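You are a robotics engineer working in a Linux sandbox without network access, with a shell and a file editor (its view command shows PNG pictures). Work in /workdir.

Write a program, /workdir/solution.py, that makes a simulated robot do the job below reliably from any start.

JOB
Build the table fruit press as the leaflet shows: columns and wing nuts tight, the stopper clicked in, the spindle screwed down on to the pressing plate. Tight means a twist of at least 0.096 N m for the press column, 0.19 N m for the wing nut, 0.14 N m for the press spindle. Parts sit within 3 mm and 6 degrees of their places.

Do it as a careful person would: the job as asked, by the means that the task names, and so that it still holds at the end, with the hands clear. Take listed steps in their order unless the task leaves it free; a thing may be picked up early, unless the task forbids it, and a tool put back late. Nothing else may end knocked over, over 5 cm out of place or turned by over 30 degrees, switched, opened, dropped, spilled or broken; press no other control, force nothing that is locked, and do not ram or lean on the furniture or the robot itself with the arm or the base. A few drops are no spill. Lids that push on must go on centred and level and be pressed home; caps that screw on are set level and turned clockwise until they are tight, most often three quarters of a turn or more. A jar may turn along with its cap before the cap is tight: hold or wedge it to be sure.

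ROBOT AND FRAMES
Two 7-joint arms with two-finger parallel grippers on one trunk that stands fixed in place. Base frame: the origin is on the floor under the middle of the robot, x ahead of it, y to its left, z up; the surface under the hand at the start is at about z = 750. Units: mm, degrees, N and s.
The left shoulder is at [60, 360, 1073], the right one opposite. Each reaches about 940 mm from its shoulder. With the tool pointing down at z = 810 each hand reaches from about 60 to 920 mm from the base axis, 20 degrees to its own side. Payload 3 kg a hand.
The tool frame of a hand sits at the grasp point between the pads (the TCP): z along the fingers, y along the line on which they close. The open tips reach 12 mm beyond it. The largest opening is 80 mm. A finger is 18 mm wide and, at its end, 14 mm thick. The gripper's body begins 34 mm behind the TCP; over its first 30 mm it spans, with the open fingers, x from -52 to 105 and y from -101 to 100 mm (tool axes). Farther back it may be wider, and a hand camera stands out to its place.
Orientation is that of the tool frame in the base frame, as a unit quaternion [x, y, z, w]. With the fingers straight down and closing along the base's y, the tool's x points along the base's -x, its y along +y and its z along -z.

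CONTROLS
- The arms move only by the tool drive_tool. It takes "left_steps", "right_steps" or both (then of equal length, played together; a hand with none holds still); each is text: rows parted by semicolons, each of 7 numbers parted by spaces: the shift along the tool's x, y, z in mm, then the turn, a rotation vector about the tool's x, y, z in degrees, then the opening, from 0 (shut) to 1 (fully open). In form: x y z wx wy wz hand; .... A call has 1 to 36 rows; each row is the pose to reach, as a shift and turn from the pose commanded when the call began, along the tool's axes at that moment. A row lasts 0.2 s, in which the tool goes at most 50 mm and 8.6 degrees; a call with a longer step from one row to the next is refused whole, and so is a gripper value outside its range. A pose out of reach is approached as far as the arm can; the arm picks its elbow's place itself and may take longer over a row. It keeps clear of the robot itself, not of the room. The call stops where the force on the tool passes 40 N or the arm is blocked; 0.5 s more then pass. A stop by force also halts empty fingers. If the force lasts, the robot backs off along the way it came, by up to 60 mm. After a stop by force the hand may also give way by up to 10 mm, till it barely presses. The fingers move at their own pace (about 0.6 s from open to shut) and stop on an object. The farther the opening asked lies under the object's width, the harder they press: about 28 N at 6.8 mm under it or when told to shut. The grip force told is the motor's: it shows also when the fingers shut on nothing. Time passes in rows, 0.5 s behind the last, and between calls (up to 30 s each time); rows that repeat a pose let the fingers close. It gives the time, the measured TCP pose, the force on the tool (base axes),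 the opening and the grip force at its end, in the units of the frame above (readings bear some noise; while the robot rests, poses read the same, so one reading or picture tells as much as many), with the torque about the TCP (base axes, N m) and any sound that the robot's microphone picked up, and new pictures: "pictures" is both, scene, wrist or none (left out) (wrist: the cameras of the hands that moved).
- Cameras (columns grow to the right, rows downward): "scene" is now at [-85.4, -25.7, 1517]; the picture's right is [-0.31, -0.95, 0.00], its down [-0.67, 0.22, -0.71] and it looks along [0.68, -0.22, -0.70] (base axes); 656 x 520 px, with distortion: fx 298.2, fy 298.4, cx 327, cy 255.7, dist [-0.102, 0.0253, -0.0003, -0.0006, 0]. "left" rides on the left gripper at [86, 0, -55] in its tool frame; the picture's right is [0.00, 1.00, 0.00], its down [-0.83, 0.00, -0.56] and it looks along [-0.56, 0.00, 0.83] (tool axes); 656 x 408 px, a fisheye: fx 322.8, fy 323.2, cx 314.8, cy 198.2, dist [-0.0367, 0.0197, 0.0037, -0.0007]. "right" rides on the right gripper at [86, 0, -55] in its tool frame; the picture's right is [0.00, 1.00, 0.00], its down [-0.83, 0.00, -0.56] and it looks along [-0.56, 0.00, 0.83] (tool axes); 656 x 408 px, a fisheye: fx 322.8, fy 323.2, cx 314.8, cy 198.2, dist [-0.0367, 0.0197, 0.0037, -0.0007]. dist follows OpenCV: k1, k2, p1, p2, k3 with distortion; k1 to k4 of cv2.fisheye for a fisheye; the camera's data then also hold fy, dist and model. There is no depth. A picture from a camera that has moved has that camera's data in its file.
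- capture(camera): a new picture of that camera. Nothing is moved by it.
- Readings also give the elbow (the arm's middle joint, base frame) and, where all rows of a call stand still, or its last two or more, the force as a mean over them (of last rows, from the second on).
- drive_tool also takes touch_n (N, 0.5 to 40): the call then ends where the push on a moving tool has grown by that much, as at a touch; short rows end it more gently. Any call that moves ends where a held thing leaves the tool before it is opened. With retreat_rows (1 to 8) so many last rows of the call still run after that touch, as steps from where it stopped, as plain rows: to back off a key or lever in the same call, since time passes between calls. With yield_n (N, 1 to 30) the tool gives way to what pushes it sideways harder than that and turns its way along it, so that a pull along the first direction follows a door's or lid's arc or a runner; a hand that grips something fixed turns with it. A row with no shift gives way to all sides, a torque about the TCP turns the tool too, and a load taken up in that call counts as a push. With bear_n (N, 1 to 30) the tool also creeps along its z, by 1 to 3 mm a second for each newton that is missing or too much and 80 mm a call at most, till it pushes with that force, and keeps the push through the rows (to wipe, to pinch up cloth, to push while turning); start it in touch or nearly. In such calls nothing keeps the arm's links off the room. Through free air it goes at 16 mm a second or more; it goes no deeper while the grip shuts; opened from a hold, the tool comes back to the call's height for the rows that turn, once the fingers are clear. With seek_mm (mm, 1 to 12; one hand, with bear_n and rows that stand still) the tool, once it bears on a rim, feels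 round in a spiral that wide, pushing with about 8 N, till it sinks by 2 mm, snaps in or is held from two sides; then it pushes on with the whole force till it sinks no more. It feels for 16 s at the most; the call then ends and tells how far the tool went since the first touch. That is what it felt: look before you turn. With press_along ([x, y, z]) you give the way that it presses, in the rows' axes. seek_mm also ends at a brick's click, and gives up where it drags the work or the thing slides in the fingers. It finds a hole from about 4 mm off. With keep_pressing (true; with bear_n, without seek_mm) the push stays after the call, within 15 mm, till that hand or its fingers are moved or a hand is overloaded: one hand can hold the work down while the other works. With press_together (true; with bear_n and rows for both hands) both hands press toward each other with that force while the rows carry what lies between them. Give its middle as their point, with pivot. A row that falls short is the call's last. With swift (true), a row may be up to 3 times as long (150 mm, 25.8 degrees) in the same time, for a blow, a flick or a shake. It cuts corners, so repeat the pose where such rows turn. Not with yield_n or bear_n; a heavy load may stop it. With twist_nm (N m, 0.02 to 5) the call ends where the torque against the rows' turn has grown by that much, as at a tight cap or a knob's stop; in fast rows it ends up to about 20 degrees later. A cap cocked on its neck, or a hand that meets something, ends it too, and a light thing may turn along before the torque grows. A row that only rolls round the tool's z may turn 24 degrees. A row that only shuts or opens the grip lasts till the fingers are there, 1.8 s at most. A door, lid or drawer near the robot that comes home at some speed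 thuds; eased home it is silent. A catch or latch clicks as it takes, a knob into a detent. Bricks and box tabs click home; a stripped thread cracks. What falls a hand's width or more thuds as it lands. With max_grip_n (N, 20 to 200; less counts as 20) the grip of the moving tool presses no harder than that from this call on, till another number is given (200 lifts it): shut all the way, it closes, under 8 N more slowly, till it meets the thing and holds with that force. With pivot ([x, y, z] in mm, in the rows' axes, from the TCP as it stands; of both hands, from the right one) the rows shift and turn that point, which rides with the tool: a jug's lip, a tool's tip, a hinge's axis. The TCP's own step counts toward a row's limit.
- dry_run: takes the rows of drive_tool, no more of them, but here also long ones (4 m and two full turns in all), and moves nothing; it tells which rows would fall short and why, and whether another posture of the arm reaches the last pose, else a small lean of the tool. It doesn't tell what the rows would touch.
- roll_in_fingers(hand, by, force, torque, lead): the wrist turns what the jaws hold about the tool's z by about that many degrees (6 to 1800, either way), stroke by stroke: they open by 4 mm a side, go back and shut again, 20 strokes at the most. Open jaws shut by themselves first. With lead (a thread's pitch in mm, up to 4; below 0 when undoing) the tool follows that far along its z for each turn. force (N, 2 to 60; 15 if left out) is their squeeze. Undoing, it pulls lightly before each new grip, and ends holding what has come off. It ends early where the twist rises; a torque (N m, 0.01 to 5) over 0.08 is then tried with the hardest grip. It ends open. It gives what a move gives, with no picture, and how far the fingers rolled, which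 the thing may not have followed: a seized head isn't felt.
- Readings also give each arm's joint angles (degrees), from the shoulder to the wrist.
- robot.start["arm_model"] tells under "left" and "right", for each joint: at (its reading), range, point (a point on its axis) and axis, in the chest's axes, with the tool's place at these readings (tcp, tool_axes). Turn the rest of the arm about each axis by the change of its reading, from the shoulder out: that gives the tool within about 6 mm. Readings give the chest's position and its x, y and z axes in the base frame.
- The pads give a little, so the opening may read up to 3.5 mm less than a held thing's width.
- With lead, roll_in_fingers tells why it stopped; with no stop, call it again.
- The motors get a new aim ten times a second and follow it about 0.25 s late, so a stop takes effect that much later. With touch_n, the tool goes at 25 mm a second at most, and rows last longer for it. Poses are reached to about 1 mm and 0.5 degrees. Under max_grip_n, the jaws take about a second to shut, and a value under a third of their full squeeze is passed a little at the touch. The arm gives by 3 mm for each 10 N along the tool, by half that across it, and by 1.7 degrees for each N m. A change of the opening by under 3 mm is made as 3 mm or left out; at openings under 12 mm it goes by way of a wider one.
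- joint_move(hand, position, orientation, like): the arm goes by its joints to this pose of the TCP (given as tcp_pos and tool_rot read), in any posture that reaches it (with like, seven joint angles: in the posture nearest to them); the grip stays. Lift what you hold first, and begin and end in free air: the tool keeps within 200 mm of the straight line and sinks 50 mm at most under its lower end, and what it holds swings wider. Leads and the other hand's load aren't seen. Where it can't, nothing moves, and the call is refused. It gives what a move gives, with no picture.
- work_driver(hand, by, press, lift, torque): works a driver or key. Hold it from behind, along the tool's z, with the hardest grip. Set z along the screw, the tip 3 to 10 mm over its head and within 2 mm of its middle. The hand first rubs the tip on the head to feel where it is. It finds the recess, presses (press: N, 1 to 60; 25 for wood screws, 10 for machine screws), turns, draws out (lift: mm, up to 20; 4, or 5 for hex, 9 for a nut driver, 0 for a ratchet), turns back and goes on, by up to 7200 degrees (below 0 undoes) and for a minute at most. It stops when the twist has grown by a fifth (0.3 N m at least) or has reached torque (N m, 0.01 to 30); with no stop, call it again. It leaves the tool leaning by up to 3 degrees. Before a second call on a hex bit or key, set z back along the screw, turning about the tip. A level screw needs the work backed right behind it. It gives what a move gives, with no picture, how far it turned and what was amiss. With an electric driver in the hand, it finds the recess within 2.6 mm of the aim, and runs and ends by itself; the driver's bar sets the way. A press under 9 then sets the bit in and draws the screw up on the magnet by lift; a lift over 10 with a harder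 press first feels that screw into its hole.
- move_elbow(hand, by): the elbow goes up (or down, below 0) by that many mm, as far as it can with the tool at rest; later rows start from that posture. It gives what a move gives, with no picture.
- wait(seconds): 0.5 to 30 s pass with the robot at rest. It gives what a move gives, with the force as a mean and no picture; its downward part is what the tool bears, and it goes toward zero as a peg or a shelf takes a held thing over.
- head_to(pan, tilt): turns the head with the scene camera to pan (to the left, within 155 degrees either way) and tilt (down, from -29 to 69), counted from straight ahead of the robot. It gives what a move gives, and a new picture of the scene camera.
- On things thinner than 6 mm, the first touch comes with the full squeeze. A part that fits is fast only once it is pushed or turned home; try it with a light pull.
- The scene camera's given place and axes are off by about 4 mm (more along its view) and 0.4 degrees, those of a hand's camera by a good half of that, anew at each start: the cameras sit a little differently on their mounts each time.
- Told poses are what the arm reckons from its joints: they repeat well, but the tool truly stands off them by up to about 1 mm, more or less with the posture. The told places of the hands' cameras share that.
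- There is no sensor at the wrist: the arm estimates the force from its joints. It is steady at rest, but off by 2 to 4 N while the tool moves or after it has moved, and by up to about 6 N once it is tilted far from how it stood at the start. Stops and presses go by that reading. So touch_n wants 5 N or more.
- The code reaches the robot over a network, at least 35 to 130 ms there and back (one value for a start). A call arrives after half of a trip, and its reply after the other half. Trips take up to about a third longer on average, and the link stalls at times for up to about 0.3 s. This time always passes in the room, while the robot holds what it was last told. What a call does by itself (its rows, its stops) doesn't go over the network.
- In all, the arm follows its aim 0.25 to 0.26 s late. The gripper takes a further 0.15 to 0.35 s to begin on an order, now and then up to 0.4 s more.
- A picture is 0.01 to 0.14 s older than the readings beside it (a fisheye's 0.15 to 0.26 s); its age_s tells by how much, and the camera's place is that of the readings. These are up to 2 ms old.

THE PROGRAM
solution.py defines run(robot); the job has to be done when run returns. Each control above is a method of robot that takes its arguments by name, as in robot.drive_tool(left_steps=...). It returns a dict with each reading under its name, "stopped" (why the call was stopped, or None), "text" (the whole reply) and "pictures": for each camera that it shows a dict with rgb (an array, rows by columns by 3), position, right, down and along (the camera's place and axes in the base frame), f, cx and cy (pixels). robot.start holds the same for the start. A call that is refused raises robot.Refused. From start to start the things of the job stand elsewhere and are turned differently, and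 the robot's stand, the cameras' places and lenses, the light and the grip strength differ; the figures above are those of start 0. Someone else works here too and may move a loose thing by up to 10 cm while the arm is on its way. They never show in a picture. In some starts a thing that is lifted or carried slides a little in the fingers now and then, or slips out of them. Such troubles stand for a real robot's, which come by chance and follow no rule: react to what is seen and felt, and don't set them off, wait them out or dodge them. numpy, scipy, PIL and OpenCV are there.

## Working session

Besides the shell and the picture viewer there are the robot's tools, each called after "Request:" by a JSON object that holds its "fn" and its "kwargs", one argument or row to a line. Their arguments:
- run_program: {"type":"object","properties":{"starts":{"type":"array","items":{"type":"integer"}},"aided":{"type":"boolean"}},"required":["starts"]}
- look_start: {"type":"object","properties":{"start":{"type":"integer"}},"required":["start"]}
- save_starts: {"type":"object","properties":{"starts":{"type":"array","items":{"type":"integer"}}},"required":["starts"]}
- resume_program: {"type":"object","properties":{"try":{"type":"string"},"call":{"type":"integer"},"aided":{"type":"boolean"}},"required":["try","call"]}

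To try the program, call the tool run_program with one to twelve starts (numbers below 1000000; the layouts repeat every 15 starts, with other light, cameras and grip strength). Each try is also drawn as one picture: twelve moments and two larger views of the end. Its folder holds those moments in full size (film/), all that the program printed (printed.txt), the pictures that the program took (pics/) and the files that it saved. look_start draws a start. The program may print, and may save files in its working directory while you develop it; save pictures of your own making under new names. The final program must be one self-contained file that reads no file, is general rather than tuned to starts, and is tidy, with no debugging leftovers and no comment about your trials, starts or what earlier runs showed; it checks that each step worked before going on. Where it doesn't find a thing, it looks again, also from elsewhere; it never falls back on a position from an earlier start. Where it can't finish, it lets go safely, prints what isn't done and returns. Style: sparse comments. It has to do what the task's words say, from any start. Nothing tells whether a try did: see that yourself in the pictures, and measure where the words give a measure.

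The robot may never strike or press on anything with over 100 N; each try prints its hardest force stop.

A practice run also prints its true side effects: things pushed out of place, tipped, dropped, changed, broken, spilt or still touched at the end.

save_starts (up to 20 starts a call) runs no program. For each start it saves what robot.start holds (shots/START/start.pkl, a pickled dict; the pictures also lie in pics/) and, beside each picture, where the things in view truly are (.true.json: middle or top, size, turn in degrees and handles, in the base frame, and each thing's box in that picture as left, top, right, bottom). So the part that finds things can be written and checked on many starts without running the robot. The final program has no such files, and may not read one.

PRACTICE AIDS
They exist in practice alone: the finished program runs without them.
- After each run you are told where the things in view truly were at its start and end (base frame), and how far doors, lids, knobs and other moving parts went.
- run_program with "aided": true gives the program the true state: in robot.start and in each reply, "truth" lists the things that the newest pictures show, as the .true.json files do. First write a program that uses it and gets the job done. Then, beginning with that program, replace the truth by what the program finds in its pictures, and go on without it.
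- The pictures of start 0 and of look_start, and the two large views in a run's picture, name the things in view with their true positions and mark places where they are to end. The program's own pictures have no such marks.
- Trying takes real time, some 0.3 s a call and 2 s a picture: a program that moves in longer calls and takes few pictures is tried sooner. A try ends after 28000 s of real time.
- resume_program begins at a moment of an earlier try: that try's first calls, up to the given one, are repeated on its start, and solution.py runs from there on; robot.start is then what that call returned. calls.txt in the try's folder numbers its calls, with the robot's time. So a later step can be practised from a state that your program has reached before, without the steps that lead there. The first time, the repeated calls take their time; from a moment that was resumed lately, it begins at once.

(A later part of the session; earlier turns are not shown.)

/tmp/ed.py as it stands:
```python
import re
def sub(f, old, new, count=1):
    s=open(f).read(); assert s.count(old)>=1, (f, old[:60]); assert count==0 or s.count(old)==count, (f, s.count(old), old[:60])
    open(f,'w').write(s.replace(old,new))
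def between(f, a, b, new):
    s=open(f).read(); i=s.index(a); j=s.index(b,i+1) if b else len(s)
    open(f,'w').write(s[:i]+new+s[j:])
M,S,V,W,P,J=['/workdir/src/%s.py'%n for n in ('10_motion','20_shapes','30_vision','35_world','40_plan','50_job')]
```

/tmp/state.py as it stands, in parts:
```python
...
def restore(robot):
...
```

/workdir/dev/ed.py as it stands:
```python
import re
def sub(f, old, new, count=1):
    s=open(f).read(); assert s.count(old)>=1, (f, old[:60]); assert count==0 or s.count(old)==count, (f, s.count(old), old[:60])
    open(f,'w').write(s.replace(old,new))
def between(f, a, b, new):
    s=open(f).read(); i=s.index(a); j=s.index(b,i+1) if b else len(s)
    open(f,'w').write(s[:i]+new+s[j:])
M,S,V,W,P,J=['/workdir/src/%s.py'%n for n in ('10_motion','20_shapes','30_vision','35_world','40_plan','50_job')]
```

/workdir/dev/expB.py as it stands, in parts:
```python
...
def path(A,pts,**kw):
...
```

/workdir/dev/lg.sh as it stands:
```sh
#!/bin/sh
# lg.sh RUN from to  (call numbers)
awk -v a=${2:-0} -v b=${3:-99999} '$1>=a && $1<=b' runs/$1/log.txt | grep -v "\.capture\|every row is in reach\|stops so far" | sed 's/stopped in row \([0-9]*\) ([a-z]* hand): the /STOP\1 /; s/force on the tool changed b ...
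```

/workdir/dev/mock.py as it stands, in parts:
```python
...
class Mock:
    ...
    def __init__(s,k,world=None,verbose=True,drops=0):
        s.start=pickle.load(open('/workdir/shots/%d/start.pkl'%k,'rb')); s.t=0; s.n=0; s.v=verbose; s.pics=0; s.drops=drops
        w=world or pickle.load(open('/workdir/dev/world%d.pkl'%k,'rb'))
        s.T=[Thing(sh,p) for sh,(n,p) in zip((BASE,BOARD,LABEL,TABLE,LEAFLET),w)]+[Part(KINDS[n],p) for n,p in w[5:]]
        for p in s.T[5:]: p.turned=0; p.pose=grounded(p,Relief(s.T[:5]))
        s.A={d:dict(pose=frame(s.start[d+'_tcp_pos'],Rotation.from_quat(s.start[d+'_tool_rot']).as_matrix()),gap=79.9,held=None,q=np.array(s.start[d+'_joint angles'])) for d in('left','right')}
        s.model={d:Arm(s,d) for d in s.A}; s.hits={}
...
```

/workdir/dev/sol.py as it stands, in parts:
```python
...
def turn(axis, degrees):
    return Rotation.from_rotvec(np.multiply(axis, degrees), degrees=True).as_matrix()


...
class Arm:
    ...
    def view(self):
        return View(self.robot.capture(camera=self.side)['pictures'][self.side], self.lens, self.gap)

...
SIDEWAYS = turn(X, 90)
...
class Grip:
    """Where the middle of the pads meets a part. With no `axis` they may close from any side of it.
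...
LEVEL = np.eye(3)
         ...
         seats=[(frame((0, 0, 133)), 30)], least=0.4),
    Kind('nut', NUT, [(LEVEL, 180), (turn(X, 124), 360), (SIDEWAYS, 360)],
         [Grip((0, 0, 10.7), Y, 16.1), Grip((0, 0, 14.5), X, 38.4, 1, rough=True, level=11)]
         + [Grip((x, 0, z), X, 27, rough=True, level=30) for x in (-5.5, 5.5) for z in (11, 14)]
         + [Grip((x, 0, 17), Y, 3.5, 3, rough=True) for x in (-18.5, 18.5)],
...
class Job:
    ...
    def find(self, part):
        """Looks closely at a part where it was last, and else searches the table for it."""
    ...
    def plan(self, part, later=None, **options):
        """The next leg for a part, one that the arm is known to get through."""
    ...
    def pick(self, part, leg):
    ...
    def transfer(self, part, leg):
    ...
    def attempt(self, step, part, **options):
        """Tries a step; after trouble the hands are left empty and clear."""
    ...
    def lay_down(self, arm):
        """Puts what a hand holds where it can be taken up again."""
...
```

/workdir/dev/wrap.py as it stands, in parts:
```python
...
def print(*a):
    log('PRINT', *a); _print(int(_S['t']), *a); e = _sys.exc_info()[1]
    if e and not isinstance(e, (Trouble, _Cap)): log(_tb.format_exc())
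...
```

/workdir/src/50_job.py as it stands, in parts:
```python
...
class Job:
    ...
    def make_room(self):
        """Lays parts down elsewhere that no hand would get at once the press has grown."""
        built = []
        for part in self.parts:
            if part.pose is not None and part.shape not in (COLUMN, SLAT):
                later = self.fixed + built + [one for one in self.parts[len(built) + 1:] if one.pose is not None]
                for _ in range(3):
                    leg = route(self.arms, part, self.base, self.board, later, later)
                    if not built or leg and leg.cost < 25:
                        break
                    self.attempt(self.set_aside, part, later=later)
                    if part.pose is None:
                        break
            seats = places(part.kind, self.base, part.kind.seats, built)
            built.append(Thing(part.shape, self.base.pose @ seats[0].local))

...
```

```bash
cd /workdir; cat > /tmp/e.py <<'EOF'
import sys; sys.path.insert(0,'/workdir/dev')
from ed import *
sub(S,'''[(LEVEL, 180), (turn(X, 124), 360), (SIDEWAYS, 360)],''','''[(LEVEL, 180), (turn(X, 124), 360), *[(SIDEWAYS @ turn(Z, a), 360) for a in (-19, 19)]],''')
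sub(S,'''[Grip((x, 0, z), X, 27, rough=True, level=30) for x in (-5.5, 5.5) for z in (11, 14)]''','''[Grip((x, 0, 11), turn(Y, -1.3 * x) @ X, 27.5, rough=True, level=30) for x in (-5.5, 5.5)]''')
EOF
python3 /tmp/e.py; grep -H "left the fingers" runs/01[0-9]*/log.txt | cut -c1-120; for f in $(grep -l "left the fingers" runs/01[2-9]*/log.txt); do echo == $f; grep -B7 "PRINT.*left the fingers" $f | grep "^ *[0-9]* *[0-9.]* *\.[rl] \|PRINT" | sed 's/ F .*\] stopped/ stopped/; s/ F \[.*//; s/  */ /g' | cut -c1-130 | tail -12; done 2>/dev/null | head -90
```

```text
runs/014_start25/log.txt: 172  255.9 PRINT bar: it left the fingers
runs/014_start26/log.txt: 223  294.0 PRINT spindle: it left the fingers
runs/014_start26/log.txt: 279  363.6 PRINT spindle: it left the fingers
runs/015_start37/log.txt: 115  151.6 PRINT column: it left the fingers
runs/015_start37/log.txt: 540  823.6 PRINT hoop: it left the fingers
runs/015_start37/log.txt: 582  872.4 PRINT plate: it left the fingers
runs/015_start42/log.txt: 607  932.2 PRINT plate: it left the fingers
runs/015_start42/log.txt: 653 1016.2 PRINT plate: it left the fingers
runs/016_start56/log.txt:  72  100.3 PRINT stopper: it left the fingers
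runs/016_start58/log.txt: 261  387.0 PRINT slat: it left the fingers
runs/016_start58/log.txt: 528  773.1 PRINT nut: it left the fingers
runs/016_start58/log.txt: 633  957.7 PRINT spindle: it left the fingers
runs/018_start180/log.txt: 438  590.3 PRINT hoop: it left the fingers
runs/019_start195/log.txt:  72  107.3 PRINT stopper: it left the fingers
runs/019_start209/log.txt: 170  280.2 PRINT column: it left the fingers
runs/019_start215/log.txt: 274  381.4 PRINT slat: it left the fingers
runs/019_start215/log.txt: 744 1142.4 PRINT spindle: it left the fingers
== runs/014_start25/log.txt
 168 253.3 .r transfer/pick n2 [781. -59.5 809.4] L1 Y90 g29.7
 169 254.3 .r advance/transfer n2 [781.2 -59.5 809.8] L1 Y90 g29.7
 172 255.9 .r travel/go n13 [781.6 -59.4 915.1] L1 Y90 g0.0 stopped in row 3 (right hand): the held thing left the tool; the comma
 172 255.9 PRINT bar: it left the fingers
== runs/014_start26/log.txt
 219 291.5 .r transfer/pick n2 [ 816.7 -421.7 798.7] L2 Y170 g10.9
 220 292.5 .r step/transfer n2 [ 816.8 -421.6 798.7] L2 Y170 g10.9
 223 294.0 .r travel/go n24 [ 816.8 -420.7 892.9] L2 Y170 g0.0 stopped in row 4 (right hand): the held thing left the tool; the co
 223 294.0 PRINT spindle: it left the fingers
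 275 361.3 .r transfer/pick n2 [ 752.3 -605.7 788.7] L26 Y87 g10.9
 276 362.3 .r step/transfer n2 [ 752.2 -605.5 789.3] L26 Y87 g10.9
 279 363.6 .r travel/go n25 [ 751.9 -606.4 890.4] L26 Y87 g0.0 stopped in row 3 (right hand): the held thing left the tool; the co
 279 363.6 PRINT spindle: it left the fingers
== runs/015_start37/log.txt
 535 817.5 .l pick/lower_round n1 [687.3 168. 801.3] L0 Y-135 g25.4
 536 819.3 .l lower_round/feel n6 [687.4 168.7 776.7] L0 Y-135 g25.4
 537 820.7 .l pick/fingers n2 [687.5 168.7 776.8] L0 Y-135 g13.7
 538 821.7 .l transfer/pick n2 [687.5 168.1 800.2] L0 Y-135 g13.7
 540 823.6 .l travel/go n19 [688.9 148.5 956.7] L0 Y-122 g0.0 stopped in row 6 (left hand): the held thing left the tool; the comm
 540 823.6 PRINT hoop: it left the fingers
 577 866.1 .r pick/lower_round n1 [ 722.7 -428.5 872.7] L0 Y46 g39.4
 578 867.9 .r lower_round/feel n6 [ 723. -428.7 847.5] L0 Y46 g39.4
 579 869.3 .r pick/fingers n2 [ 723. -428.8 847.6] L0 Y46 g27.2
 580 870.3 .r transfer/pick n2 [ 722.4 -428.6 870.8] L0 Y46 g27.2
 582 872.4 .r travel/go n19 [ 711.4 -383.9 1026.7] L0 Y48 g0.0 stopped in row 7 (right hand): the held thing left the tool; the co
 582 872.4 PRINT plate: it left the fingers
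== runs/015_start42/log.txt
 602 926.0 .r pick/lower_round n1 [ 794. -280.3 873.2] L0 Y50 g40.0
 603 927.8 .r lower_round/feel n6 [ 794.9 -281.1 847.9] L0 Y50 g40.0
 604 929.1 .r pick/fingers n2 [ 794.9 -281.1 847.7] L0 Y50 g27.8
 605 930.1 .r transfer/pick n2 [ 794.7 -280.9 871.5] L0 Y50 g27.8
 607 932.2 .r travel/go n17 [ 769.6 -246.5 1029. ] L0 Y52 g0.0 stopped in row 7 (right hand): the held thing left the tool; the co
 607 932.2 PRINT plate: it left the fingers
 650 1012.0 .r pick/lower_round n1 [ 755. -475.3 793.9] L62 Y-88 g39.4
 651 1013.8 .r lower_round/feel n6 [ 753.8 -453.6 782.9] L62 Y-88 g39.4
 652 1015.1 .r pick/fingers n2 [ 753.8 -453.7 782.9] L62 Y-88 g26.7
 653 1016.2 .r transfer/pick n2 [ 753.9 -454.2 807.6] L62 Y-88 g0.0 stopped in row 2 (right hand): the held thing left the tool; t
 653 1016.2 PRINT plate: it left the fingers
== runs/016_start56/log.txt
 67 95.4 .r lower_round/feel n3 [ 584. -546.8 763.9] L11 Y48 g27.8 stopped in row 3 (right hand): the force on the tool changed by
 68 96.2 .r pick/lower_round n1 [ 584.1 -546.8 763.9] L11 Y48 g27.8
 69 97.6 .r pick/fingers n2 [ 584. -546.9 764.3] L11 Y48 g13.5
 70 98.6 .r transfer/pick n2 [ 583.7 -546.9 788.3] L11 Y48 g13.5
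 72 100.3 .r travel/go n24 [ 572.8 -554.9 896. ] L7 Y18 g0.0 stopped in row 7 (right hand): the held thing left the tool; the comm
 72 100.3 PRINT stopper: it left the fingers
== runs/016_start58/log.txt
 524 768.9 .l pick/lower_round n1 [ 513.4 -279.9 764.5] L50 Y-171 g50.1
 525 770.4 .l pick/fingers n2 [ 513.8 -279.1 765.2] L50 Y-171 g38.6
 526 771.4 .l transfer/pick n2 [ 513.6 -279.5 788.5] L50 Y-171 g38.6
 528 773.1 .l travel/go n16 [ 519.8 -286.9 812.5] L49 Y-144 g0.0 stopped in row 4 (left hand): the held thing left the tool; the c
 528 773.1 PRINT nut: it left the fingers
 628 951.0 .r pick/lower_round n1 [ 838.2 -178.4 800. ] L26 Y52 g23.8
 629 952.8 .r lower_round/feel n6 [ 845.3 -170. 778.6] L26 Y52 g23.8
 630 954.3 .r lower_round/feel n3 [ 845.7 -170.5 776.8] L26 Y52 g23.8 stopped in row 3 (right hand): the force on the tool changed
 631 955.1 .r pick/lower_round n1 [ 845.8 -170.4 776.8] L26 Y52 g23.8
 632 956.5 .r pick/fingers n2 [ 845.7 -170.2 777. ] L26 Y53 g10.9
 633 957.7 .r transfer/pick n2 [ 845.3 -170. 801.3] L26 Y53 g0.0 stopped in row 2 (right hand): the held thing left the tool; the 
 633 957.7 PRINT spindle: it left the fingers
== runs/018_start180/log.txt
 435 586.1 .l pick/lower_round n1 [710.9 173.7 801.1] L2 Y-42 g25.2
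 436 587.9 .l lower_round/feel n6 [710.5 171.9 778.6] L2 Y-42 g25.2
 437 589.2 .l pick/fingers n2 [710.4 171.8 778.8] L2 Y-42 g13.7
 438 590.3 .l transfer/pick n2 [710.5 172.5 802.4] L2 Y-42 g0.0 stopped in row 2 (left hand): the held thing left the tool; the co
 438 590.3 PRINT hoop: it left the fingers
== runs/019_start195/log.txt
 67 101.3 .r lower_round/feel n3 [ 522.2 -372.3 774.9] L4 Y140 g29.0 stopped in row 3 (right hand): the force on the tool changed 
 68 102.1 .r pick/lower_round n1 [ 522.2 -372.2 774.9] L4 Y140 g29.0
 69 103.6 .r pick/fingers n2 [ 522.2 -372. 775.5] L4 Y140 g16.4
 70 104.6 .r transfer/pick n2 [ 521.9 -372.6 799.3] L4 Y140 g16.4
 72 107.3 .r travel/go n18 [ 503.1 -628. 897.2] L3 Y56 g0.0 stopped in row 11 (right hand): the held thing left the tool; the comm
 72 107.3 PRINT stopper: it left the fingers
== runs/019_start209/log.txt
 165 274.4 .r pick/lower_round n1 [ 590.8 -428.5 882.5] L1 Y30 g28.5
 166 276.3 .r lower_round/feel n6 [ 590.5 -428. 858.1] L1 Y30 g28.5
 167 277.7 .r pick/fingers n2 [ 590.4 -428. 858.2] L1 Y30 g15.2
 168 278.8 .r transfer/pick n2 [ 590.3 -428.2 882.5] L1 Y30 g15.2
 170 280.2 .r travel/go n14 [ 590.2 -428.4 973.2] L1 Y30 g0.0 stopped in row 3 (right hand): the held thing left the tool; the com
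 170 280.2 PRINT column: it left the fingers
== runs/019_start215/log.txt
 269 374.9 .r pick/lower_round n1 [652.4 166.8 870.2] L0 Y90 g20.3
 270 376.7 .r lower_round/feel n6 [652.3 167. 847.2] L0 Y90 g20.3
 271 378.1 .r pick/fingers n2 [652.3 166.9 846.9] L0 Y90 g8.3
 272 379.1 .r transfer/pick n2 [652. 167. 871.6] L0 Y90 g8.3
 274 381.4 .r travel/go n15 [663.9 78.4 972.8] L0 Y80 g0.0 stopped in row 7 (right hand): the held thing left the tool; the comman
 274 381.4 PRINT slat: it left the fingers
 739 1135.0 .r lower_round/feel n3 [ 893.2 -355.6 778. ] L34 Y-149 g23.7 stopped in row 3 (right hand): the force on the tool chan
 740 1135.8 .r pick/lower_round n1 [ 893.4 -355.3 778. ] L34 Y-149 g23.7
 741 1137.2 .r pick/fingers n2 [ 893.5 -355.2 779.5] L34 Y-149 g11.2
 742 1138.3 .r transfer/pick n2 [ 892.7 -355.2 802. ] L34 Y-149 g11.2Traceback (most recent call last):
  File "/tmp/e.py", line 3, in <module>
    sub(S,'''[(LEVEL, 180), (turn(X, 124), 360), (SIDEWAYS, 360)],''','''[(LEVEL, 180), (turn(X, 124), 360), *[(SIDEWAYS @ turn(Z, a), 360) for a in (-19, 19)]],''')
    ~~~^^^^^^^^^^^^^^^^^^^^^^^^^^^^^^^^^^^^^^^^^^^^^^^^^^^^^^^^^^^^^^^^^^^^^^^^^^^^^^^^^^^^^^^^^^^^^^^^^^^^^^^^^^^^^^^^^^^^^^^^^^^^^^^^^^^^^^^^^^^^^^^^^^^^^^^^^^^^^^
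  File "/workdir/dev/ed.py", line 3, in sub
    s=open(f).read(); assert s.count(old)>=1, (f, old[:60]); assert count==0 or s.count(old)==count, (f, s.count(old), old[:60])
                             ^^^^^^^^^^^^^^^
AssertionError: ('/workdir/src/20_shapes.py', '[(LEVEL, 180), (turn(X, 124), 360), (SIDEWAYS, 360)],')
```

```bash
cd /workdir; sed -i 's/sub(S,/sub(W,/' /tmp/e.py; python3 /tmp/e.py; grep -n "'nut'" -A4 src/35_world.py; grep -h PRINT runs/01[5-9]*/log.txt | sed 's/^ *[0-9]* *[0-9.]* PRINT //' | sort | uniq -c | sort -rn | head -30
cat > /tmp/exp.py <<'EOF'
def script(robot):
    j,part=restore(robot)
    for k in range(4):
        j.find(part); leg=j.plan(part); arm=leg.arm
        if leg.goal.host is j.base: break
        if k==3: j.attempt(lambda p:j.transfer(p,leg),part); break
        j.attempt(lambda p:(j.pick(p,leg),arm.view(),print(arm.gap),j.lay_down(arm)),part)
    j.find(part)
EOF
sh mk.sh "/tmp/state.py /tmp/exp.py"
```

```text
82:    Kind('nut', NUT, [(LEVEL, 180), (turn(X, 124), 360), *[(SIDEWAYS @ turn(Z, a), 360) for a in (-19, 19)]],
83-         [Grip((0, 0, 10.7), Y, 16.1), Grip((0, 0, 14.5), X, 38.4, 1, rough=True, level=11)]
84-         + [Grip((x, 0, 11), turn(Y, -1.3 * x) @ X, 27.5, rough=True, level=30) for x in (-5.5, 5.5)]
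85-         + [Grip((x, 0, 17), Y, 3.5, 3, rough=True) for x in (-18.5, 18.5)],
86-         seats=[(frame((0, y, 157.7)), 5.3) for y in (-105, 105)], thread=Thread(6.7, 2190, 0.22, 0.45, 180, 45)),
     32 column: it does not get tight
     31 The press is built.
     12 spindle: the right arm did not get there
     12 nut: no hand gets at it
     11 stopper: the spindle can not be moved
      7 slat: it is no longer where it was
      6 time cap
      5 spindle: the fingers met something
      3 plate: it left the fingers
      3 nut: it is not to be found
      3 bar: it is not to be found
      3 ^^^^^^^^^^^^^^^^^^^^^^^^^^^^^^^^^^^^^^^^^^^^^^^^^^^
      3 Not done: slat
      2 stopper: no hand gets at it
      2 stopper: it left the fingers
      2 stopper: it does not sit right
      2 spindle: the hand was stopped while it went back
      2 spindle: the fingers did not shut on it
      2 spindle: it left the fingers
      2 spindle: it is no longer where it was
      2 slat: no hand gets at it
      2 slat: it left the fingers
      2 nut: the fingers did not shut on it
      2 hoop: it left the fingers
      2 column: it left the fingers
      1 stopper: it is not to be found
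      1 spindle: row 1 steps farther than a row can; nothing moved
      1 spindle: no hand gets at it
      1 spindle: it does not sit right
      1 spindle, while laying it down: the right arm did not get there
```

Request:
{"fn": "resume_program", "kwargs": {
  "try": "019_start200",
  "call": 516
}}

```text
start 200: the program ran to its end; ended at 921 s after 93 calls; force stops 0; side effects: none; picture: runs/025_start200/film.png
truly, at the start (base frame, mm): basket slat middle [652.0, 212.0, 808.0], turned 0.0 degrees; basket slat middle [652.0, 166.0, 808.0], turned 0.0 degrees; basket slat middle [652.0, 120.0, 808.0], turned 0.0 degrees; basket slat middle [652.0, 74.0, 808.0], turned 0.0 degrees; basket slat middle [652.0, 28.0, 808.0], turned 0.0 degrees; basket slat middle [708.0, 212.0, 808.0], turned 0.0 degrees; basket slat middle [708.0, 166.0, 808.0], turned 0.0 degrees; basket slat middle [708.0, 120.0, 808.0], turned 0.0 degrees; basket slat middle [708.0, 74.0, 808.0], turned 0.0 degrees; basket slat middle [708.0, 28.0, 808.0], turned 0.0 degrees; basket hoop middle [827.0, 233.0, 771.0], turned 142.0 degrees; pressing plate middle [911.0, -512.0, 811.0], turned -164.0 degrees; cross bar middle [880.0, -160.0, 783.0], turned -90.0 degrees; drain stopper middle [750.0, -530.0, 770.0], turned -110.0 degrees; press column middle [715.0, -350.0, 825.0], turned -90.0 degrees; press column middle [780.0, -350.0, 825.0], turned -90.0 degrees
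truly, at the end (base frame, mm): basket slat middle [690.0, -189.0, 828.0], turned 35.0 degrees; basket slat middle [690.0, -131.0, 828.0], turned -36.0 degrees; basket slat middle [771.0, -131.0, 828.0], turned 36.0 degrees; basket slat middle [746.0, -113.0, 828.0], turned -108.0 degrees; basket slat middle [771.0, -190.0, 828.0], turned -36.0 degrees; basket slat middle [681.0, -160.0, 828.0], turned 0.0 degrees; basket slat middle [715.0, -112.0, 828.0], turned 108.0 degrees; basket slat middle [746.0, -208.0, 828.0], turned -72.0 degrees; basket slat middle [715.0, -208.0, 828.0], turned 71.0 degrees; basket hoop middle [732.0, -160.0, 864.0], turned 89.0 degrees; pressing plate middle [731.0, -160.0, 835.0], turned 93.0 degrees; cross bar middle [732.0, -161.0, 907.0], turned -90.0 degrees; drain stopper middle [660.0, -160.0, 799.0], turned 136.0 degrees; press column middle [731.0, -55.0, 862.0], turned -60.0 degrees; press column middle [730.0, -265.0, 862.0], turned -75.0 degrees; wing nut middle [644.0, -554.0, 772.0], turned 151.0 degrees
777 25.8
804 25.9
857 25.3
```

```bash
cd /workdir; W=160 sh dev/lg.sh 025_start200 0 199 | grep "LEG\|close_in\|shut\|PRINT\|enter/feel\|fit:pick" | sed 's/ F .*//'
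```

```text
 6 736.8 EV0 close_in NUT 0.30 [584.2 -381.6 757.6] t90.0 y-97 
 7 736.8 LEG right c13.7 R [572.6 -385.4 769.4] L0 Y-7 -> spot[639.8 -556.4 781.7] L56 Y-74 grip[8.1 10.2 11 ] w27.5 short7.5
 10 769.3 EV1 fit:pick NUT 0.00 [584.1 -381.2 757.6] t90.0 y-97 d[0 0.4 0 ] r[0 0 0.1] 
 13 776.4 .r pick/shut n17 [573.4 -384.9 770.1] L0 Y-7 g25.8
 15 777.4 PRINT 25.8
 20 783.9 .r enter/feel n5 [646.7 -548.7 783.6] L5 Y61 g25.8
 28 790.5 EV3 close_in NUT 0.35 [649 -539.5 769.6] t90.0 y-34 
 29 790.5 LEG right c10.6 R [646.5 -552.4 783.1] L22 Y49 -> spot[645.1 -533.5 781.2] L44 Y95 grip[9.2 11.2 12.1] w27.5 short9
 32 796.4 EV4 fit:pick NUT 0.00 [649 -539.4 769.6] t90.0 y-34 d[0 0.1 0 ] r[0 0 0.2] 
 35 803.1 .r pick/shut n17 [646.3 -552.8 783.4] L22 Y49 g25.9
 37 804.0 PRINT 25.9
 42 809.3 .r enter/feel n5 [639.5 -550.7 783.3] L22 Y-7 g25.9
 50 815.9 EV6 close_in NUT 0.32 [655.2 -547.3 769.9] t92.1 y-97 
 51 815.9 LEG right c10.7 R [643.1 -551.2 781.6] L10 Y-15 -> spot[639.5 -556.3 781.9] L49 Y-84 grip[8.4 10 11.1] w27.5 short7.5
 54 849.1 EV7 fit:pick NUT 0.00 [655.3 -547.7 769.9] t92.1 y-99 d[0.1 -0.4 0 ] r[0 0 -1.7] 
 57 856.2 .r pick/shut n17 [643.5 -551.2 783 ] L9 Y-16 g25.3
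 59 857.1 PRINT 25.3
 64 861.5 .r enter/feel n5 [642.2 -550.2 783.7] L8 Y-8 g25.3
 72 868.2 EV9 close_in NUT 0.32 [651.5 -547.5 769.6] t86.7 y-99 
 73 868.2 LEG right c12.1 R [639.6 -550.8 783.5] L4 Y-16 -> spot[640.5 -558.3 780.9] L59 Y-80 grip[8.3 11.6 11.9] w27.5 short9
 76 900.9 EV10 fit:pick NUT 0.00 [651.5 -547.6 769.6] t86.7 y-99 d[0 -0.1 0 ] r[0 0 -0.3] 
 79 907.7 .r pick/shut n17 [640.4 -550 783.8] L4 Y-17 g25.3
 85 913.3 .r enter/feel n5 [640.4 -558.8 782.9] L59 Y-80 g25.3
 93 921.1 EV12 close_in NUT 0.36 [644.7 -554.5 761.4] t1.0 y-119 
```

```bash
cd /workdir; sed -i 's/leg and leg.cost < 25:/leg and leg.cost < 19:/' src/50_job.py; sh build.sh; cd dev; (python3 mock.py 5 7 2 0 4 6 8 > /tmp/m1.txt 2>&1 &) ; (python3 mock.py 11 13 1 3 9 10 12 14 > /tmp/m2.txt 2>&1 &) ; sleep 570; grep -v " slat \| column " /tmp/m1.txt /tmp/m2.txt | cut -d: -f2- | cut -c1-150
```

```text
== layout 5
  51 spindle r c15.6 R [ 893 -354  777] lean17 yaw  30 -> spot[ 681 -616  766] lean17 yaw -30 grip[ 1.  7. 43.] o12 1.2s
  74 stopper r c9.0   [ 736 -518  782] lean26 yaw -37 -> seat[ 648 -152  818] lean60 yaw 150 grip[ 0. 12. 38.] o12 0.5s
   (joint move) left  ['look', 'travel', 'go']
 419 hoop    l c0.4   [782 178 777] lean 7 yaw-128 -> seat[ 659 -158  870] lean 7 yaw-180 grip[-70.   0.  16.] o12 0.2s
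   (joint move) right  ['look', 'travel', 'go']
 452 plate   r c1.7   [ 910 -510  848] lean22 yaw 170 -> seat[ 729 -157  872] lean23 yaw  75 grip[ 1.  0. 87.] o11 0.3s
 470 bar     r c12.7   [ 878 -231  789] lean11 yaw  91 -> spot[ 817 -511  779] lean 8 yaw  90 grip[  0. -72.  18.] o12 1.0s
 490 bar     r c0.2   [ 817 -438  777] lean 0 yaw  90 -> seat[ 729 -158  910] lean 0 yaw  90 grip[ 0.  0. 16.] o12 0.2s
 511 nut     r c0.2   [ 601 -481  775] lean 0 yaw -28 -> seat[ 729 -263  932] lean 0 yaw  45 grip[ 0.  0. 14.] o12 0.2s
 609 nut     r c11.9 R [ 570 -383  771] lean22 yaw -13 -> spot[ 645 -531  781] lean44 yaw  95 grip[ 9. 11. 12.] o12 1.4s
   HIT hand nut 0.8 call 335 ['transfer', 'pick', 'shut', 'drive']
nut: it turned in the fingers
 635 nut     r c11.5 R [ 675 -374  783] lean22 yaw  -7 -> spot[ 645 -531  781] lean44 yaw  95 grip[ 9. 11. 12.] o12 1.4s
   (shunned 1)
   HIT hand nut 1.5 call 349 ['transfer', 'pick', 'shut', 'drive']
 662 nut     r c11.5 R [ 753 -368  783] lean22 yaw 113 -> spot[ 809 -448  781] lean44 yaw-115 grip[ 9. 11. 12.] o12 1.1s
   (shunned 2)
   HIT hand nut 1.5 call 363 ['transfer', 'pick', 'shut', 'drive']
 686 nut     r c11.6 R [ 751 -330  783] lean22 yaw 143 -> spot[ 809 -448  781] lean44 yaw-115 grip[ 9. 11. 12.] o12 1.3s
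   (shunned 3)
   HIT hand nut 1.5 call 377 ['transfer', 'pick', 'shut', 'drive']
 712 nut     r c11.4 R [ 822 -335  783] lean22 yaw  83 -> spot[ 809 -448  781] lean44 yaw-115 grip[ 9. 11. 12.] o12 1.2s
   (shunned 4)
   HIT hand nut 1.5 call 391 ['transfer', 'pick', 'shut', 'drive']
 738 nut     r c11.3 R [ 856 -372  783] lean22 yaw  53 -> spot[ 809 -448  781] lean44 yaw-115 grip[ 9. 11. 12.] o12 1.2s
   (shunned 5)
   HIT hand nut 1.5 call 405 ['transfer', 'pick', 'shut', 'drive']
 761 nut     r c11.2 R [ 822 -405  783] lean22 yaw  83 -> spot[ 809 -448  781] lean44 yaw-115 grip[ 9. 11. 12.] o12 1.4s
   (shunned 6)
   HIT hand nut 1.5 call 419 ['transfer', 'pick', 'shut', 'drive']
 784 nut     r c11.1 R [ 821 -442  783] lean22 yaw  53 -> spot[ 809 -448  781] lean44 yaw-115 grip[ 9. 11. 12.] o12 1.2s
   (shunned 7)
   HIT hand nut 1.5 call 433 ['transfer', 'pick', 'shut', 'drive']
 806 nut     r c11.2 R [ 853 -479  783] lean22 yaw  23 -> spot[ 809 -483  781] lean44 yaw-115 grip[ 9. 11. 12.] o12 1.2s
   (shunned 8)
   HIT hand nut 1.5 call 447 ['transfer', 'pick', 'shut', 'drive']
 829 nut     r c11.2 R [ 856 -477  783] lean22 yaw  53 -> spot[ 809 -483  781] lean44 yaw-115 grip[ 9. 11. 12.] o12 1.3s
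   (shunned 9)
   HIT hand nut 1.5 call 461 ['transfer', 'pick', 'shut', 'drive']
   (joint move) right LOADED ['put', 'travel', 'go']
 860 nut     r c11.3 R [ 848 -477  783] lean22 yaw -37 -> spot[ 809 -483  781] lean44 yaw-115 grip[ 9. 11. 12.] o12 1.6s
   (shunned 10)
   HIT hand nut 1.5 call 477 ['transfer', 'pick', 'shut', 'drive']
 883 nut     r c11.1 R [ 818 -514  783] lean22 yaw  23 -> spot[ 805 -512  781] lean44 yaw-145 grip[ 9. 11. 12.] o12 1.3s
   (shunned 11)
   HIT hand nut 1.5 call 491 ['transfer', 'pick', 'shut', 'drive']
Stopped: the nut could not be mounted
Not done: nut, spindle
sim 905 calls 501 pics 141 cpu 96 MB 196
== layout 7
  45 nut     r c23.2 R [ 466 -405  763] lean 3 yaw  19 -> spot[ 504 -551  763] lean 3 yaw  22 grip[0. 7. 9.] o12 14.7s
nut: it turned in the fingers
   (joint move) right  ['set_aside', 'plan', 'rehearse']
  78 nut     r c15.8 R [ 539 -449  777] lean49 yaw-120 -> spot[ 499 -554  766] lean51 yaw  30 grip[ 0. 10. 10.] o12 14.1s
   (shunned 1)
 105 nut     r c15.8 R [ 545 -449  777] lean49 yaw -60 -> spot[ 499 -554  766] lean51 yaw  30 grip[ 0. 10. 10.] o12 15.8s
   (shunned 2)
 132 stopper r c11.0   [ 719 -272  778] lean19 yaw -81 -> spot[ 602 -520  766] lean19 yaw  30 grip[ 0.  7. 31.] o12 9.0s
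   (shunned 3)
 154 stopper r c6.2   [ 597 -523  766] lean26 yaw  30 -> seat[564 -59 818] lean60 yaw   0 grip[ 0.  7. 38.] o12 1.2s
   (joint move) left  ['advance', 'plan', 'rehearse']
 499 hoop    l c0.3   [688 168 778] lean 0 yaw-134 -> seat[699 -59 871] lean 0 yaw   0 grip[-70.   0.  16.] o12 0.2s
   (joint move) right  ['advance', 'plan', 'rehearse']
 529 plate   r c0.2   [ 722 -429  849] lean 0 yaw  33 -> seat[629 -59 873] lean 0 yaw  60 grip[ 0.  0. 87.] o11 0.4s
 548 bar     r c3.2   [ 778 -131  788] lean 0 yaw  90 -> seat[ 629 -131  911] lean 0 yaw  90 grip[  0. -72.  16.] o12 0.3s
 568 nut     r c0.2   [ 683 -332  775] lean 0 yaw 125 -> seat[629  45 933] lean 0 yaw  60 grip[ 0.  0. 14.] o12 0.2s
 669 nut     r c15.2 R [ 542 -450  777] lean49 yaw -90 -> spot[ 499 -554  766] lean51 yaw  30 grip[ 0. 10. 10.] o12 16.9s
 696 nut     r c15.3 R [ 615 -449  777] lean49 yaw -60 -> spot[ 499 -554  766] lean51 yaw  30 grip[ 0. 10. 10.] o12 17.3s
   (shunned 4)
 722 nut     r c15.3 R [ 612 -450  777] lean49 yaw -90 -> spot[ 499 -554  766] lean51 yaw  30 grip[ 0. 10. 10.] o12 16.0s
   (shunned 5)
 749 nut     r c15.3 R [ 609 -449  777] lean49 yaw-120 -> spot[ 499 -554  766] lean51 yaw  30 grip[ 0. 10. 10.] o12 17.0s
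== layout 11
  46 stopper r c10.6 R [ 580 -547  764] lean 4 yaw  48 -> spot[ 570 -491  776] lean 4 yaw -30 grip[ 0.  7. 14.] o11 10.1s
  68 stopper r c6.1   [ 591 -503  777] lean26 yaw 150 -> seat[ 551 -106  817] lean60 yaw 150 grip[ 0.  7. 38.] o12 0.5s
 411 hoop    l c0.3   [767 276 785] lean 9 yaw -35 -> seat[ 558 -109  870] lean 0 yaw   0 grip[70.  0. 16.] o12 0.1s
 438 plate   r c0.2   [ 721 -416  848] lean 0 yaw  44 -> seat[ 628 -109  872] lean 0 yaw  60 grip[ 0.  0. 87.] o11 0.4s
 457 bar     r c3.3   [ 777 -181  787] lean 8 yaw  90 -> seat[ 628 -181  910] lean 7 yaw  90 grip[  0. -72.  16.] o12 0.2s
 477 nut     r c0.2   [ 495 -266  775] lean 0 yaw -14 -> seat[627  -4 933] lean 0 yaw  90 grip[ 0.  0. 14.] o12 0.2s
 576 nut     r c16.0 R [ 517 -545  766] lean43 yaw -68 -> spot[ 500 -498  780] lean49 yaw  37 grip[ 1. -9. 11.] o12 18.8s
   HIT hand nut 0.7 call 325 ['transfer', 'pick', 'shut', 'drive']
nut: it turned in the fingers
 603 nut     r c14.8 R [ 543 -499  777] lean49 yaw -60 -> spot[ 497 -603  766] lean51 yaw  30 grip[  0. -10.  10.] o12 17.4s
   (shunned 1)
 631 nut     r c0.2   [ 506 -599  763] lean 0 yaw -60 -> seat[ 628 -214  933] lean 0 yaw  90 grip[ 0.  0. 14.] o12 0.2s
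   (shunned 2)
 730 spindle r c8.3 R [ 811 -418  777] lean35 yaw 171 -> stand[ 614 -423  811] lean45 yaw  98 grip[-1.  9. 47.] o12 0.5s
 750 spindle r c0.1   [ 612 -413  838] lean 0 yaw   0 -> seat[ 628 -109  972] lean 0 yaw  75 grip[ 0.  0. 75.] o12 0.1s
The press is built.
sim 839 calls 459 pics 115 cpu 139 MB 221
== layout 13
  42 stopper l c5.4   [506  50 763] lean50 yaw-104 -> seat[607  -6 819] lean38 yaw -81 grip[ 1.  4. 39.] o12 0.6s
   HIT hand fixed3 1.6 call 25 ['transfer', 'pick', 'shut', 'drive']
 382 hoop    l c0.3   [768 383 780] lean 8 yaw   2 -> seat[609 -10 871] lean 0 yaw   0 grip[-70.   0.  16.] o12 0.1s
 407 plate   r c0.2   [ 658 -411  849] lean 0 yaw  42 -> seat[679 -10 873] lean 0 yaw  60 grip[ 0.  0. 87.] o11 0.3s
 425 bar     r c5.5   [829 -83 787] lean23 yaw -90 -> seat[679 -83 910] lean22 yaw -90 grip[  0. -73.  16.] o12 0.2s
 447 nut     r c0.2   [ 791 -260  775] lean 0 yaw 139 -> seat[ 679 -115  933] lean 0 yaw  45 grip[ 0.  0. 14.] o12 0.2s
 549 nut     l c15.2 R [ 512 -281  765] lean56 yaw-170 -> spot[ 549 -285  779] lean43 yaw -30 grip[ 0. 10. 11.] o12 15.7s
   HIT hand nut 1.1 call 308 ['transfer', 'pick', 'shut', 'drive']
   (joint move) left  ['advance', 'plan', 'rehearse']
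 584 nut     l c14.8 R [ 551 -255  777] lean56 yaw-180 -> spot[ 549 -250  779] lean43 yaw -30 grip[ 0. 10. 11.] o12 14.9s
   (shunned 1)
   HIT hand nut 1.1 call 326 ['transfer', 'pick', 'shut', 'drive']
 620 nut     l c15.5 R [ 551 -325  777] lean57 yaw-180 -> spot[ 549 -320  779] lean43 yaw -30 grip[ 0. 10. 11.] o12 15.0s
   (shunned 2)
   HIT hand nut 1.1 call 344 ['transfer', 'pick', 'shut', 'drive']
 654 nut     r c0.3   [ 557 -325  775] lean 0 yaw  60 -> seat[679  94 933] lean 0 yaw  60 grip[ 0.  0. 14.] o12 0.2s
   (shunned 3)
   (joint move) right  ['look', 'travel', 'go']
 760 spindle r c7.7 R [ 845 -171  778] lean40 yaw-127 -> stand[ 665 -323  810] lean45 yaw  97 grip[ 1.  8. 47.] o12 0.4s
 784 spindle r c0.1   [ 664 -315  839] lean 0 yaw  15 -> seat[679 -10 973] lean 0 yaw  75 grip[ 0.  0. 75.] o12 0.1s
The press is built.
sim 876 calls 465 pics 114 cpu 118 MB 221
== layout 1
  47 stopper r c10.2   [ 803 -217  777] lean11 yaw  86 -> spot[ 794 -245  777] lean11 yaw -60 grip[ 0.  7. 33.] o12 11.2s
   (joint move) right  ['look', 'travel', 'go']
  75 stopper r c5.8   [ 797 -250  777] lean26 yaw 120 -> seat[554 -56 817] lean60 yaw 150 grip[ 0.  7. 38.] o12 0.4s
   (joint move) left  ['advance', 'plan', 'rehearse']
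   (joint move) left  ['advance', 'plan', 'rehearse']
 425 hoop    l c0.2   [755 299 777] lean 0 yaw -30 -> seat[560 -59 870] lean 0 yaw   0 grip[70.  0. 16.] o12 0.2s
 449 plate   r c0.3   [ 700 -500  844] lean 7 yaw  75 -> seat[630 -59 872] lean 8 yaw  60 grip[ 0.  0. 87.] o11 0.4s
   (joint move) right  ['advance', 'plan', 'rehearse']
 476 bar     r c3.2   [ 780 -131  787] lean 0 yaw  90 -> seat[ 630 -131  910] lean 0 yaw  90 grip[  0. -72.  16.] o12 0.3s
 497 nut     r c0.2   [ 677 -310  775] lean 0 yaw  88 -> seat[630  45 933] lean 0 yaw  90 grip[ 0.  0. 14.] o12 0.2s
 597 nut     r c1.7   [ 743 -300  775] lean 0 yaw  -5 -> seat[ 630 -164  933] lean 0 yaw  45 grip[ 0.  0. 14.] o12 0.2s
 696 spindle r c14.0 R [ 483 -429  776] lean 2 yaw  76 -> spot[ 582 -518  774] lean11 yaw -25 grip[ 5. -7. 46.] o12 1.9s
   HIT spindle fixed3 2.0 call 383 ['transfer', 'pick', 'shut', 'drive']
 718 spindle r c7.7 R [ 584 -518  766] lean41 yaw -30 -> stand[ 615 -372  810] lean45 yaw  90 grip[ 0. -8. 47.] o12 0.4s
 739 spindle r c0.1   [ 615 -364  838] lean 0 yaw   0 -> seat[630 -59 972] lean 0 yaw  75 grip[ 0.  0. 75.] o12 0.1s
The press is built.
sim 828 calls 447 pics 111 cpu 76 MB 221
== layout 3
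  47 stopper r c9.5   [ 812 -327  776] lean 4 yaw 125 -> spot[ 637 -550  775] lean 4 yaw  30 grip[ 0.  5. 32.] o12 9.1s
  67 stopper r c5.2   [ 634 -552  777] lean26 yaw  30 -> seat[ 565 -160  815] lean60 yaw   0 grip[ 0.  7. 36.] o12 0.4s
 403 hoop    l c0.2   [787 193 777] lean 0 yaw -86 -> seat[ 559 -160  870] lean 0 yaw   0 grip[70.  0. 16.] o12 0.1s
 427 plate   r c0.2   [ 747 -505  848] lean 0 yaw  32 -> seat[ 629 -160  872] lean 0 yaw  60 grip[ 0.  0. 87.] o11 0.4s
 446 bar     r c3.2   [ 779 -231  787] lean 0 yaw  90 -> seat[ 629 -232  910] lean 0 yaw  90 grip[  0. -72.  16.] o12 0.2s
 468 nut     r c7.9 R [ 491 -231  781] lean 7 yaw 157 -> spot[ 804 -290  781] lean 7 yaw  30 grip[19.  0. 20.] o12 1.5s
 491 nut     r c0.1   [ 787 -299  775] lean 0 yaw  30 -> seat[629 -55 933] lean 0 yaw  75 grip[ 0.  0. 14.] o12 0.2s
 591 nut     r c1.7   [ 557 -320  775] lean 0 yaw  85 -> seat[ 629 -265  933] lean 0 yaw  45 grip[ 0.  0. 14.] o12 0.1s
   (joint move) right  ['look', 'travel', 'go']
 697 spindle r c11.8 R [ 726 -365  777] lean12 yaw -17 -> spot[ 785 -443  776] lean11 yaw  60 grip[ 0.  7. 44.] o12 1.6s
 719 spindle r c7.7 R [ 784 -445  778] lean41 yaw-120 -> stand[ 615 -473  810] lean45 yaw  90 grip[ 0.  8. 47.] o12 0.4s
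 743 spindle r c0.1   [ 615 -464  838] lean 0 yaw   0 -> seat[ 629 -160  972] lean 0 yaw  60 grip[ 0.  0. 75.] o12 0.1s
The press is built.
sim 832 calls 453 pics 115 cpu 70 MB 221
== layout 9
  46 stopper r c7.1   [ 523 -465  778] lean26 yaw 141 -> seat[ 553 -157  818] lean60 yaw 150 grip[ 0.  7. 38.] o12 0.4s
 379 hoop    l c0.2   [690 102 778] lean 0 yaw -89 -> seat[ 560 -160  871] lean 0 yaw-180 grip[-70.   0.  16.] o12 0.1s
   (joint move) left  ['travel', 'park', 'go']
 409 plate   r c0.3   [ 650 -601  844] lean 8 yaw  61 -> seat[ 630 -160  873] lean 8 yaw  60 grip[ 0.  0. 87.] o11 0.3s
 429 bar     r c3.4   [ 779 -232  788] lean 8 yaw  90 -> seat[ 630 -232  911] lean 7 yaw  90 grip[  0. -72.  16.] o12 0.3s
 450 nut     r c2.2   [ 490 -253  775] lean 0 yaw  92 -> seat[630 -55 933] lean 0 yaw  75 grip[ 0.  0. 14.] o12 0.2s
 549 nut     r c0.2   [ 770 -395  775] lean 0 yaw 123 -> seat[ 630 -265  933] lean 0 yaw  60 grip[ 0.  0. 14.] o12 0.2s
 646 spindle r c12.1 R [ 763 -536  776] lean 0 yaw  44 -> spot[ 749 -506  779] lean 9 yaw 119 grip[ 1.  9. 45.] o12 1.6s
   HIT spindle fixed1 4.4 call 363 ['transfer', 'pick', 'shut', 'drive']
   HIT hand fixed1 1.7 call 368 ['transfer', 'let_go', 'fingers', 'drive']
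 668 spindle r c7.6 R [ 749 -504  778] lean41 yaw 120 -> stand[ 614 -473  810] lean45 yaw  90 grip[ 0.  8. 47.] o12 0.5s
 687 spindle r c0.1   [ 614 -465  839] lean 0 yaw   0 -> seat[ 630 -160  973] lean 0 yaw  60 grip[ 0.  0. 75.] o12 0.1s
The press is built.
sim 779 calls 427 pics 107 cpu 45 MB 221
== layout 10
  49 stopper l c9.6   [ 462 -413  770] lean36 yaw -73 -> seat[548 -65 817] lean53 yaw-156 grip[-5. 10. 38.] o12 0.5s
   (joint move) left  ['advance', 'plan', 'rehearse']
 397 hoop    l c0.2   [705 358 777] lean 0 yaw -44 -> seat[559 -60 869] lean 0 yaw   0 grip[70.  0. 16.] o12 0.2s
 423 plate   r c0.2   [ 775 -325  848] lean 0 yaw  48 -> seat[629 -60 871] lean 0 yaw  60 grip[ 0.  0. 87.] o11 0.4s
 442 bar     r c3.2   [ 780 -132  787] lean 0 yaw  90 -> seat[ 629 -132  909] lean 0 yaw  90 grip[  0. -72.  16.] o12 0.3s
```

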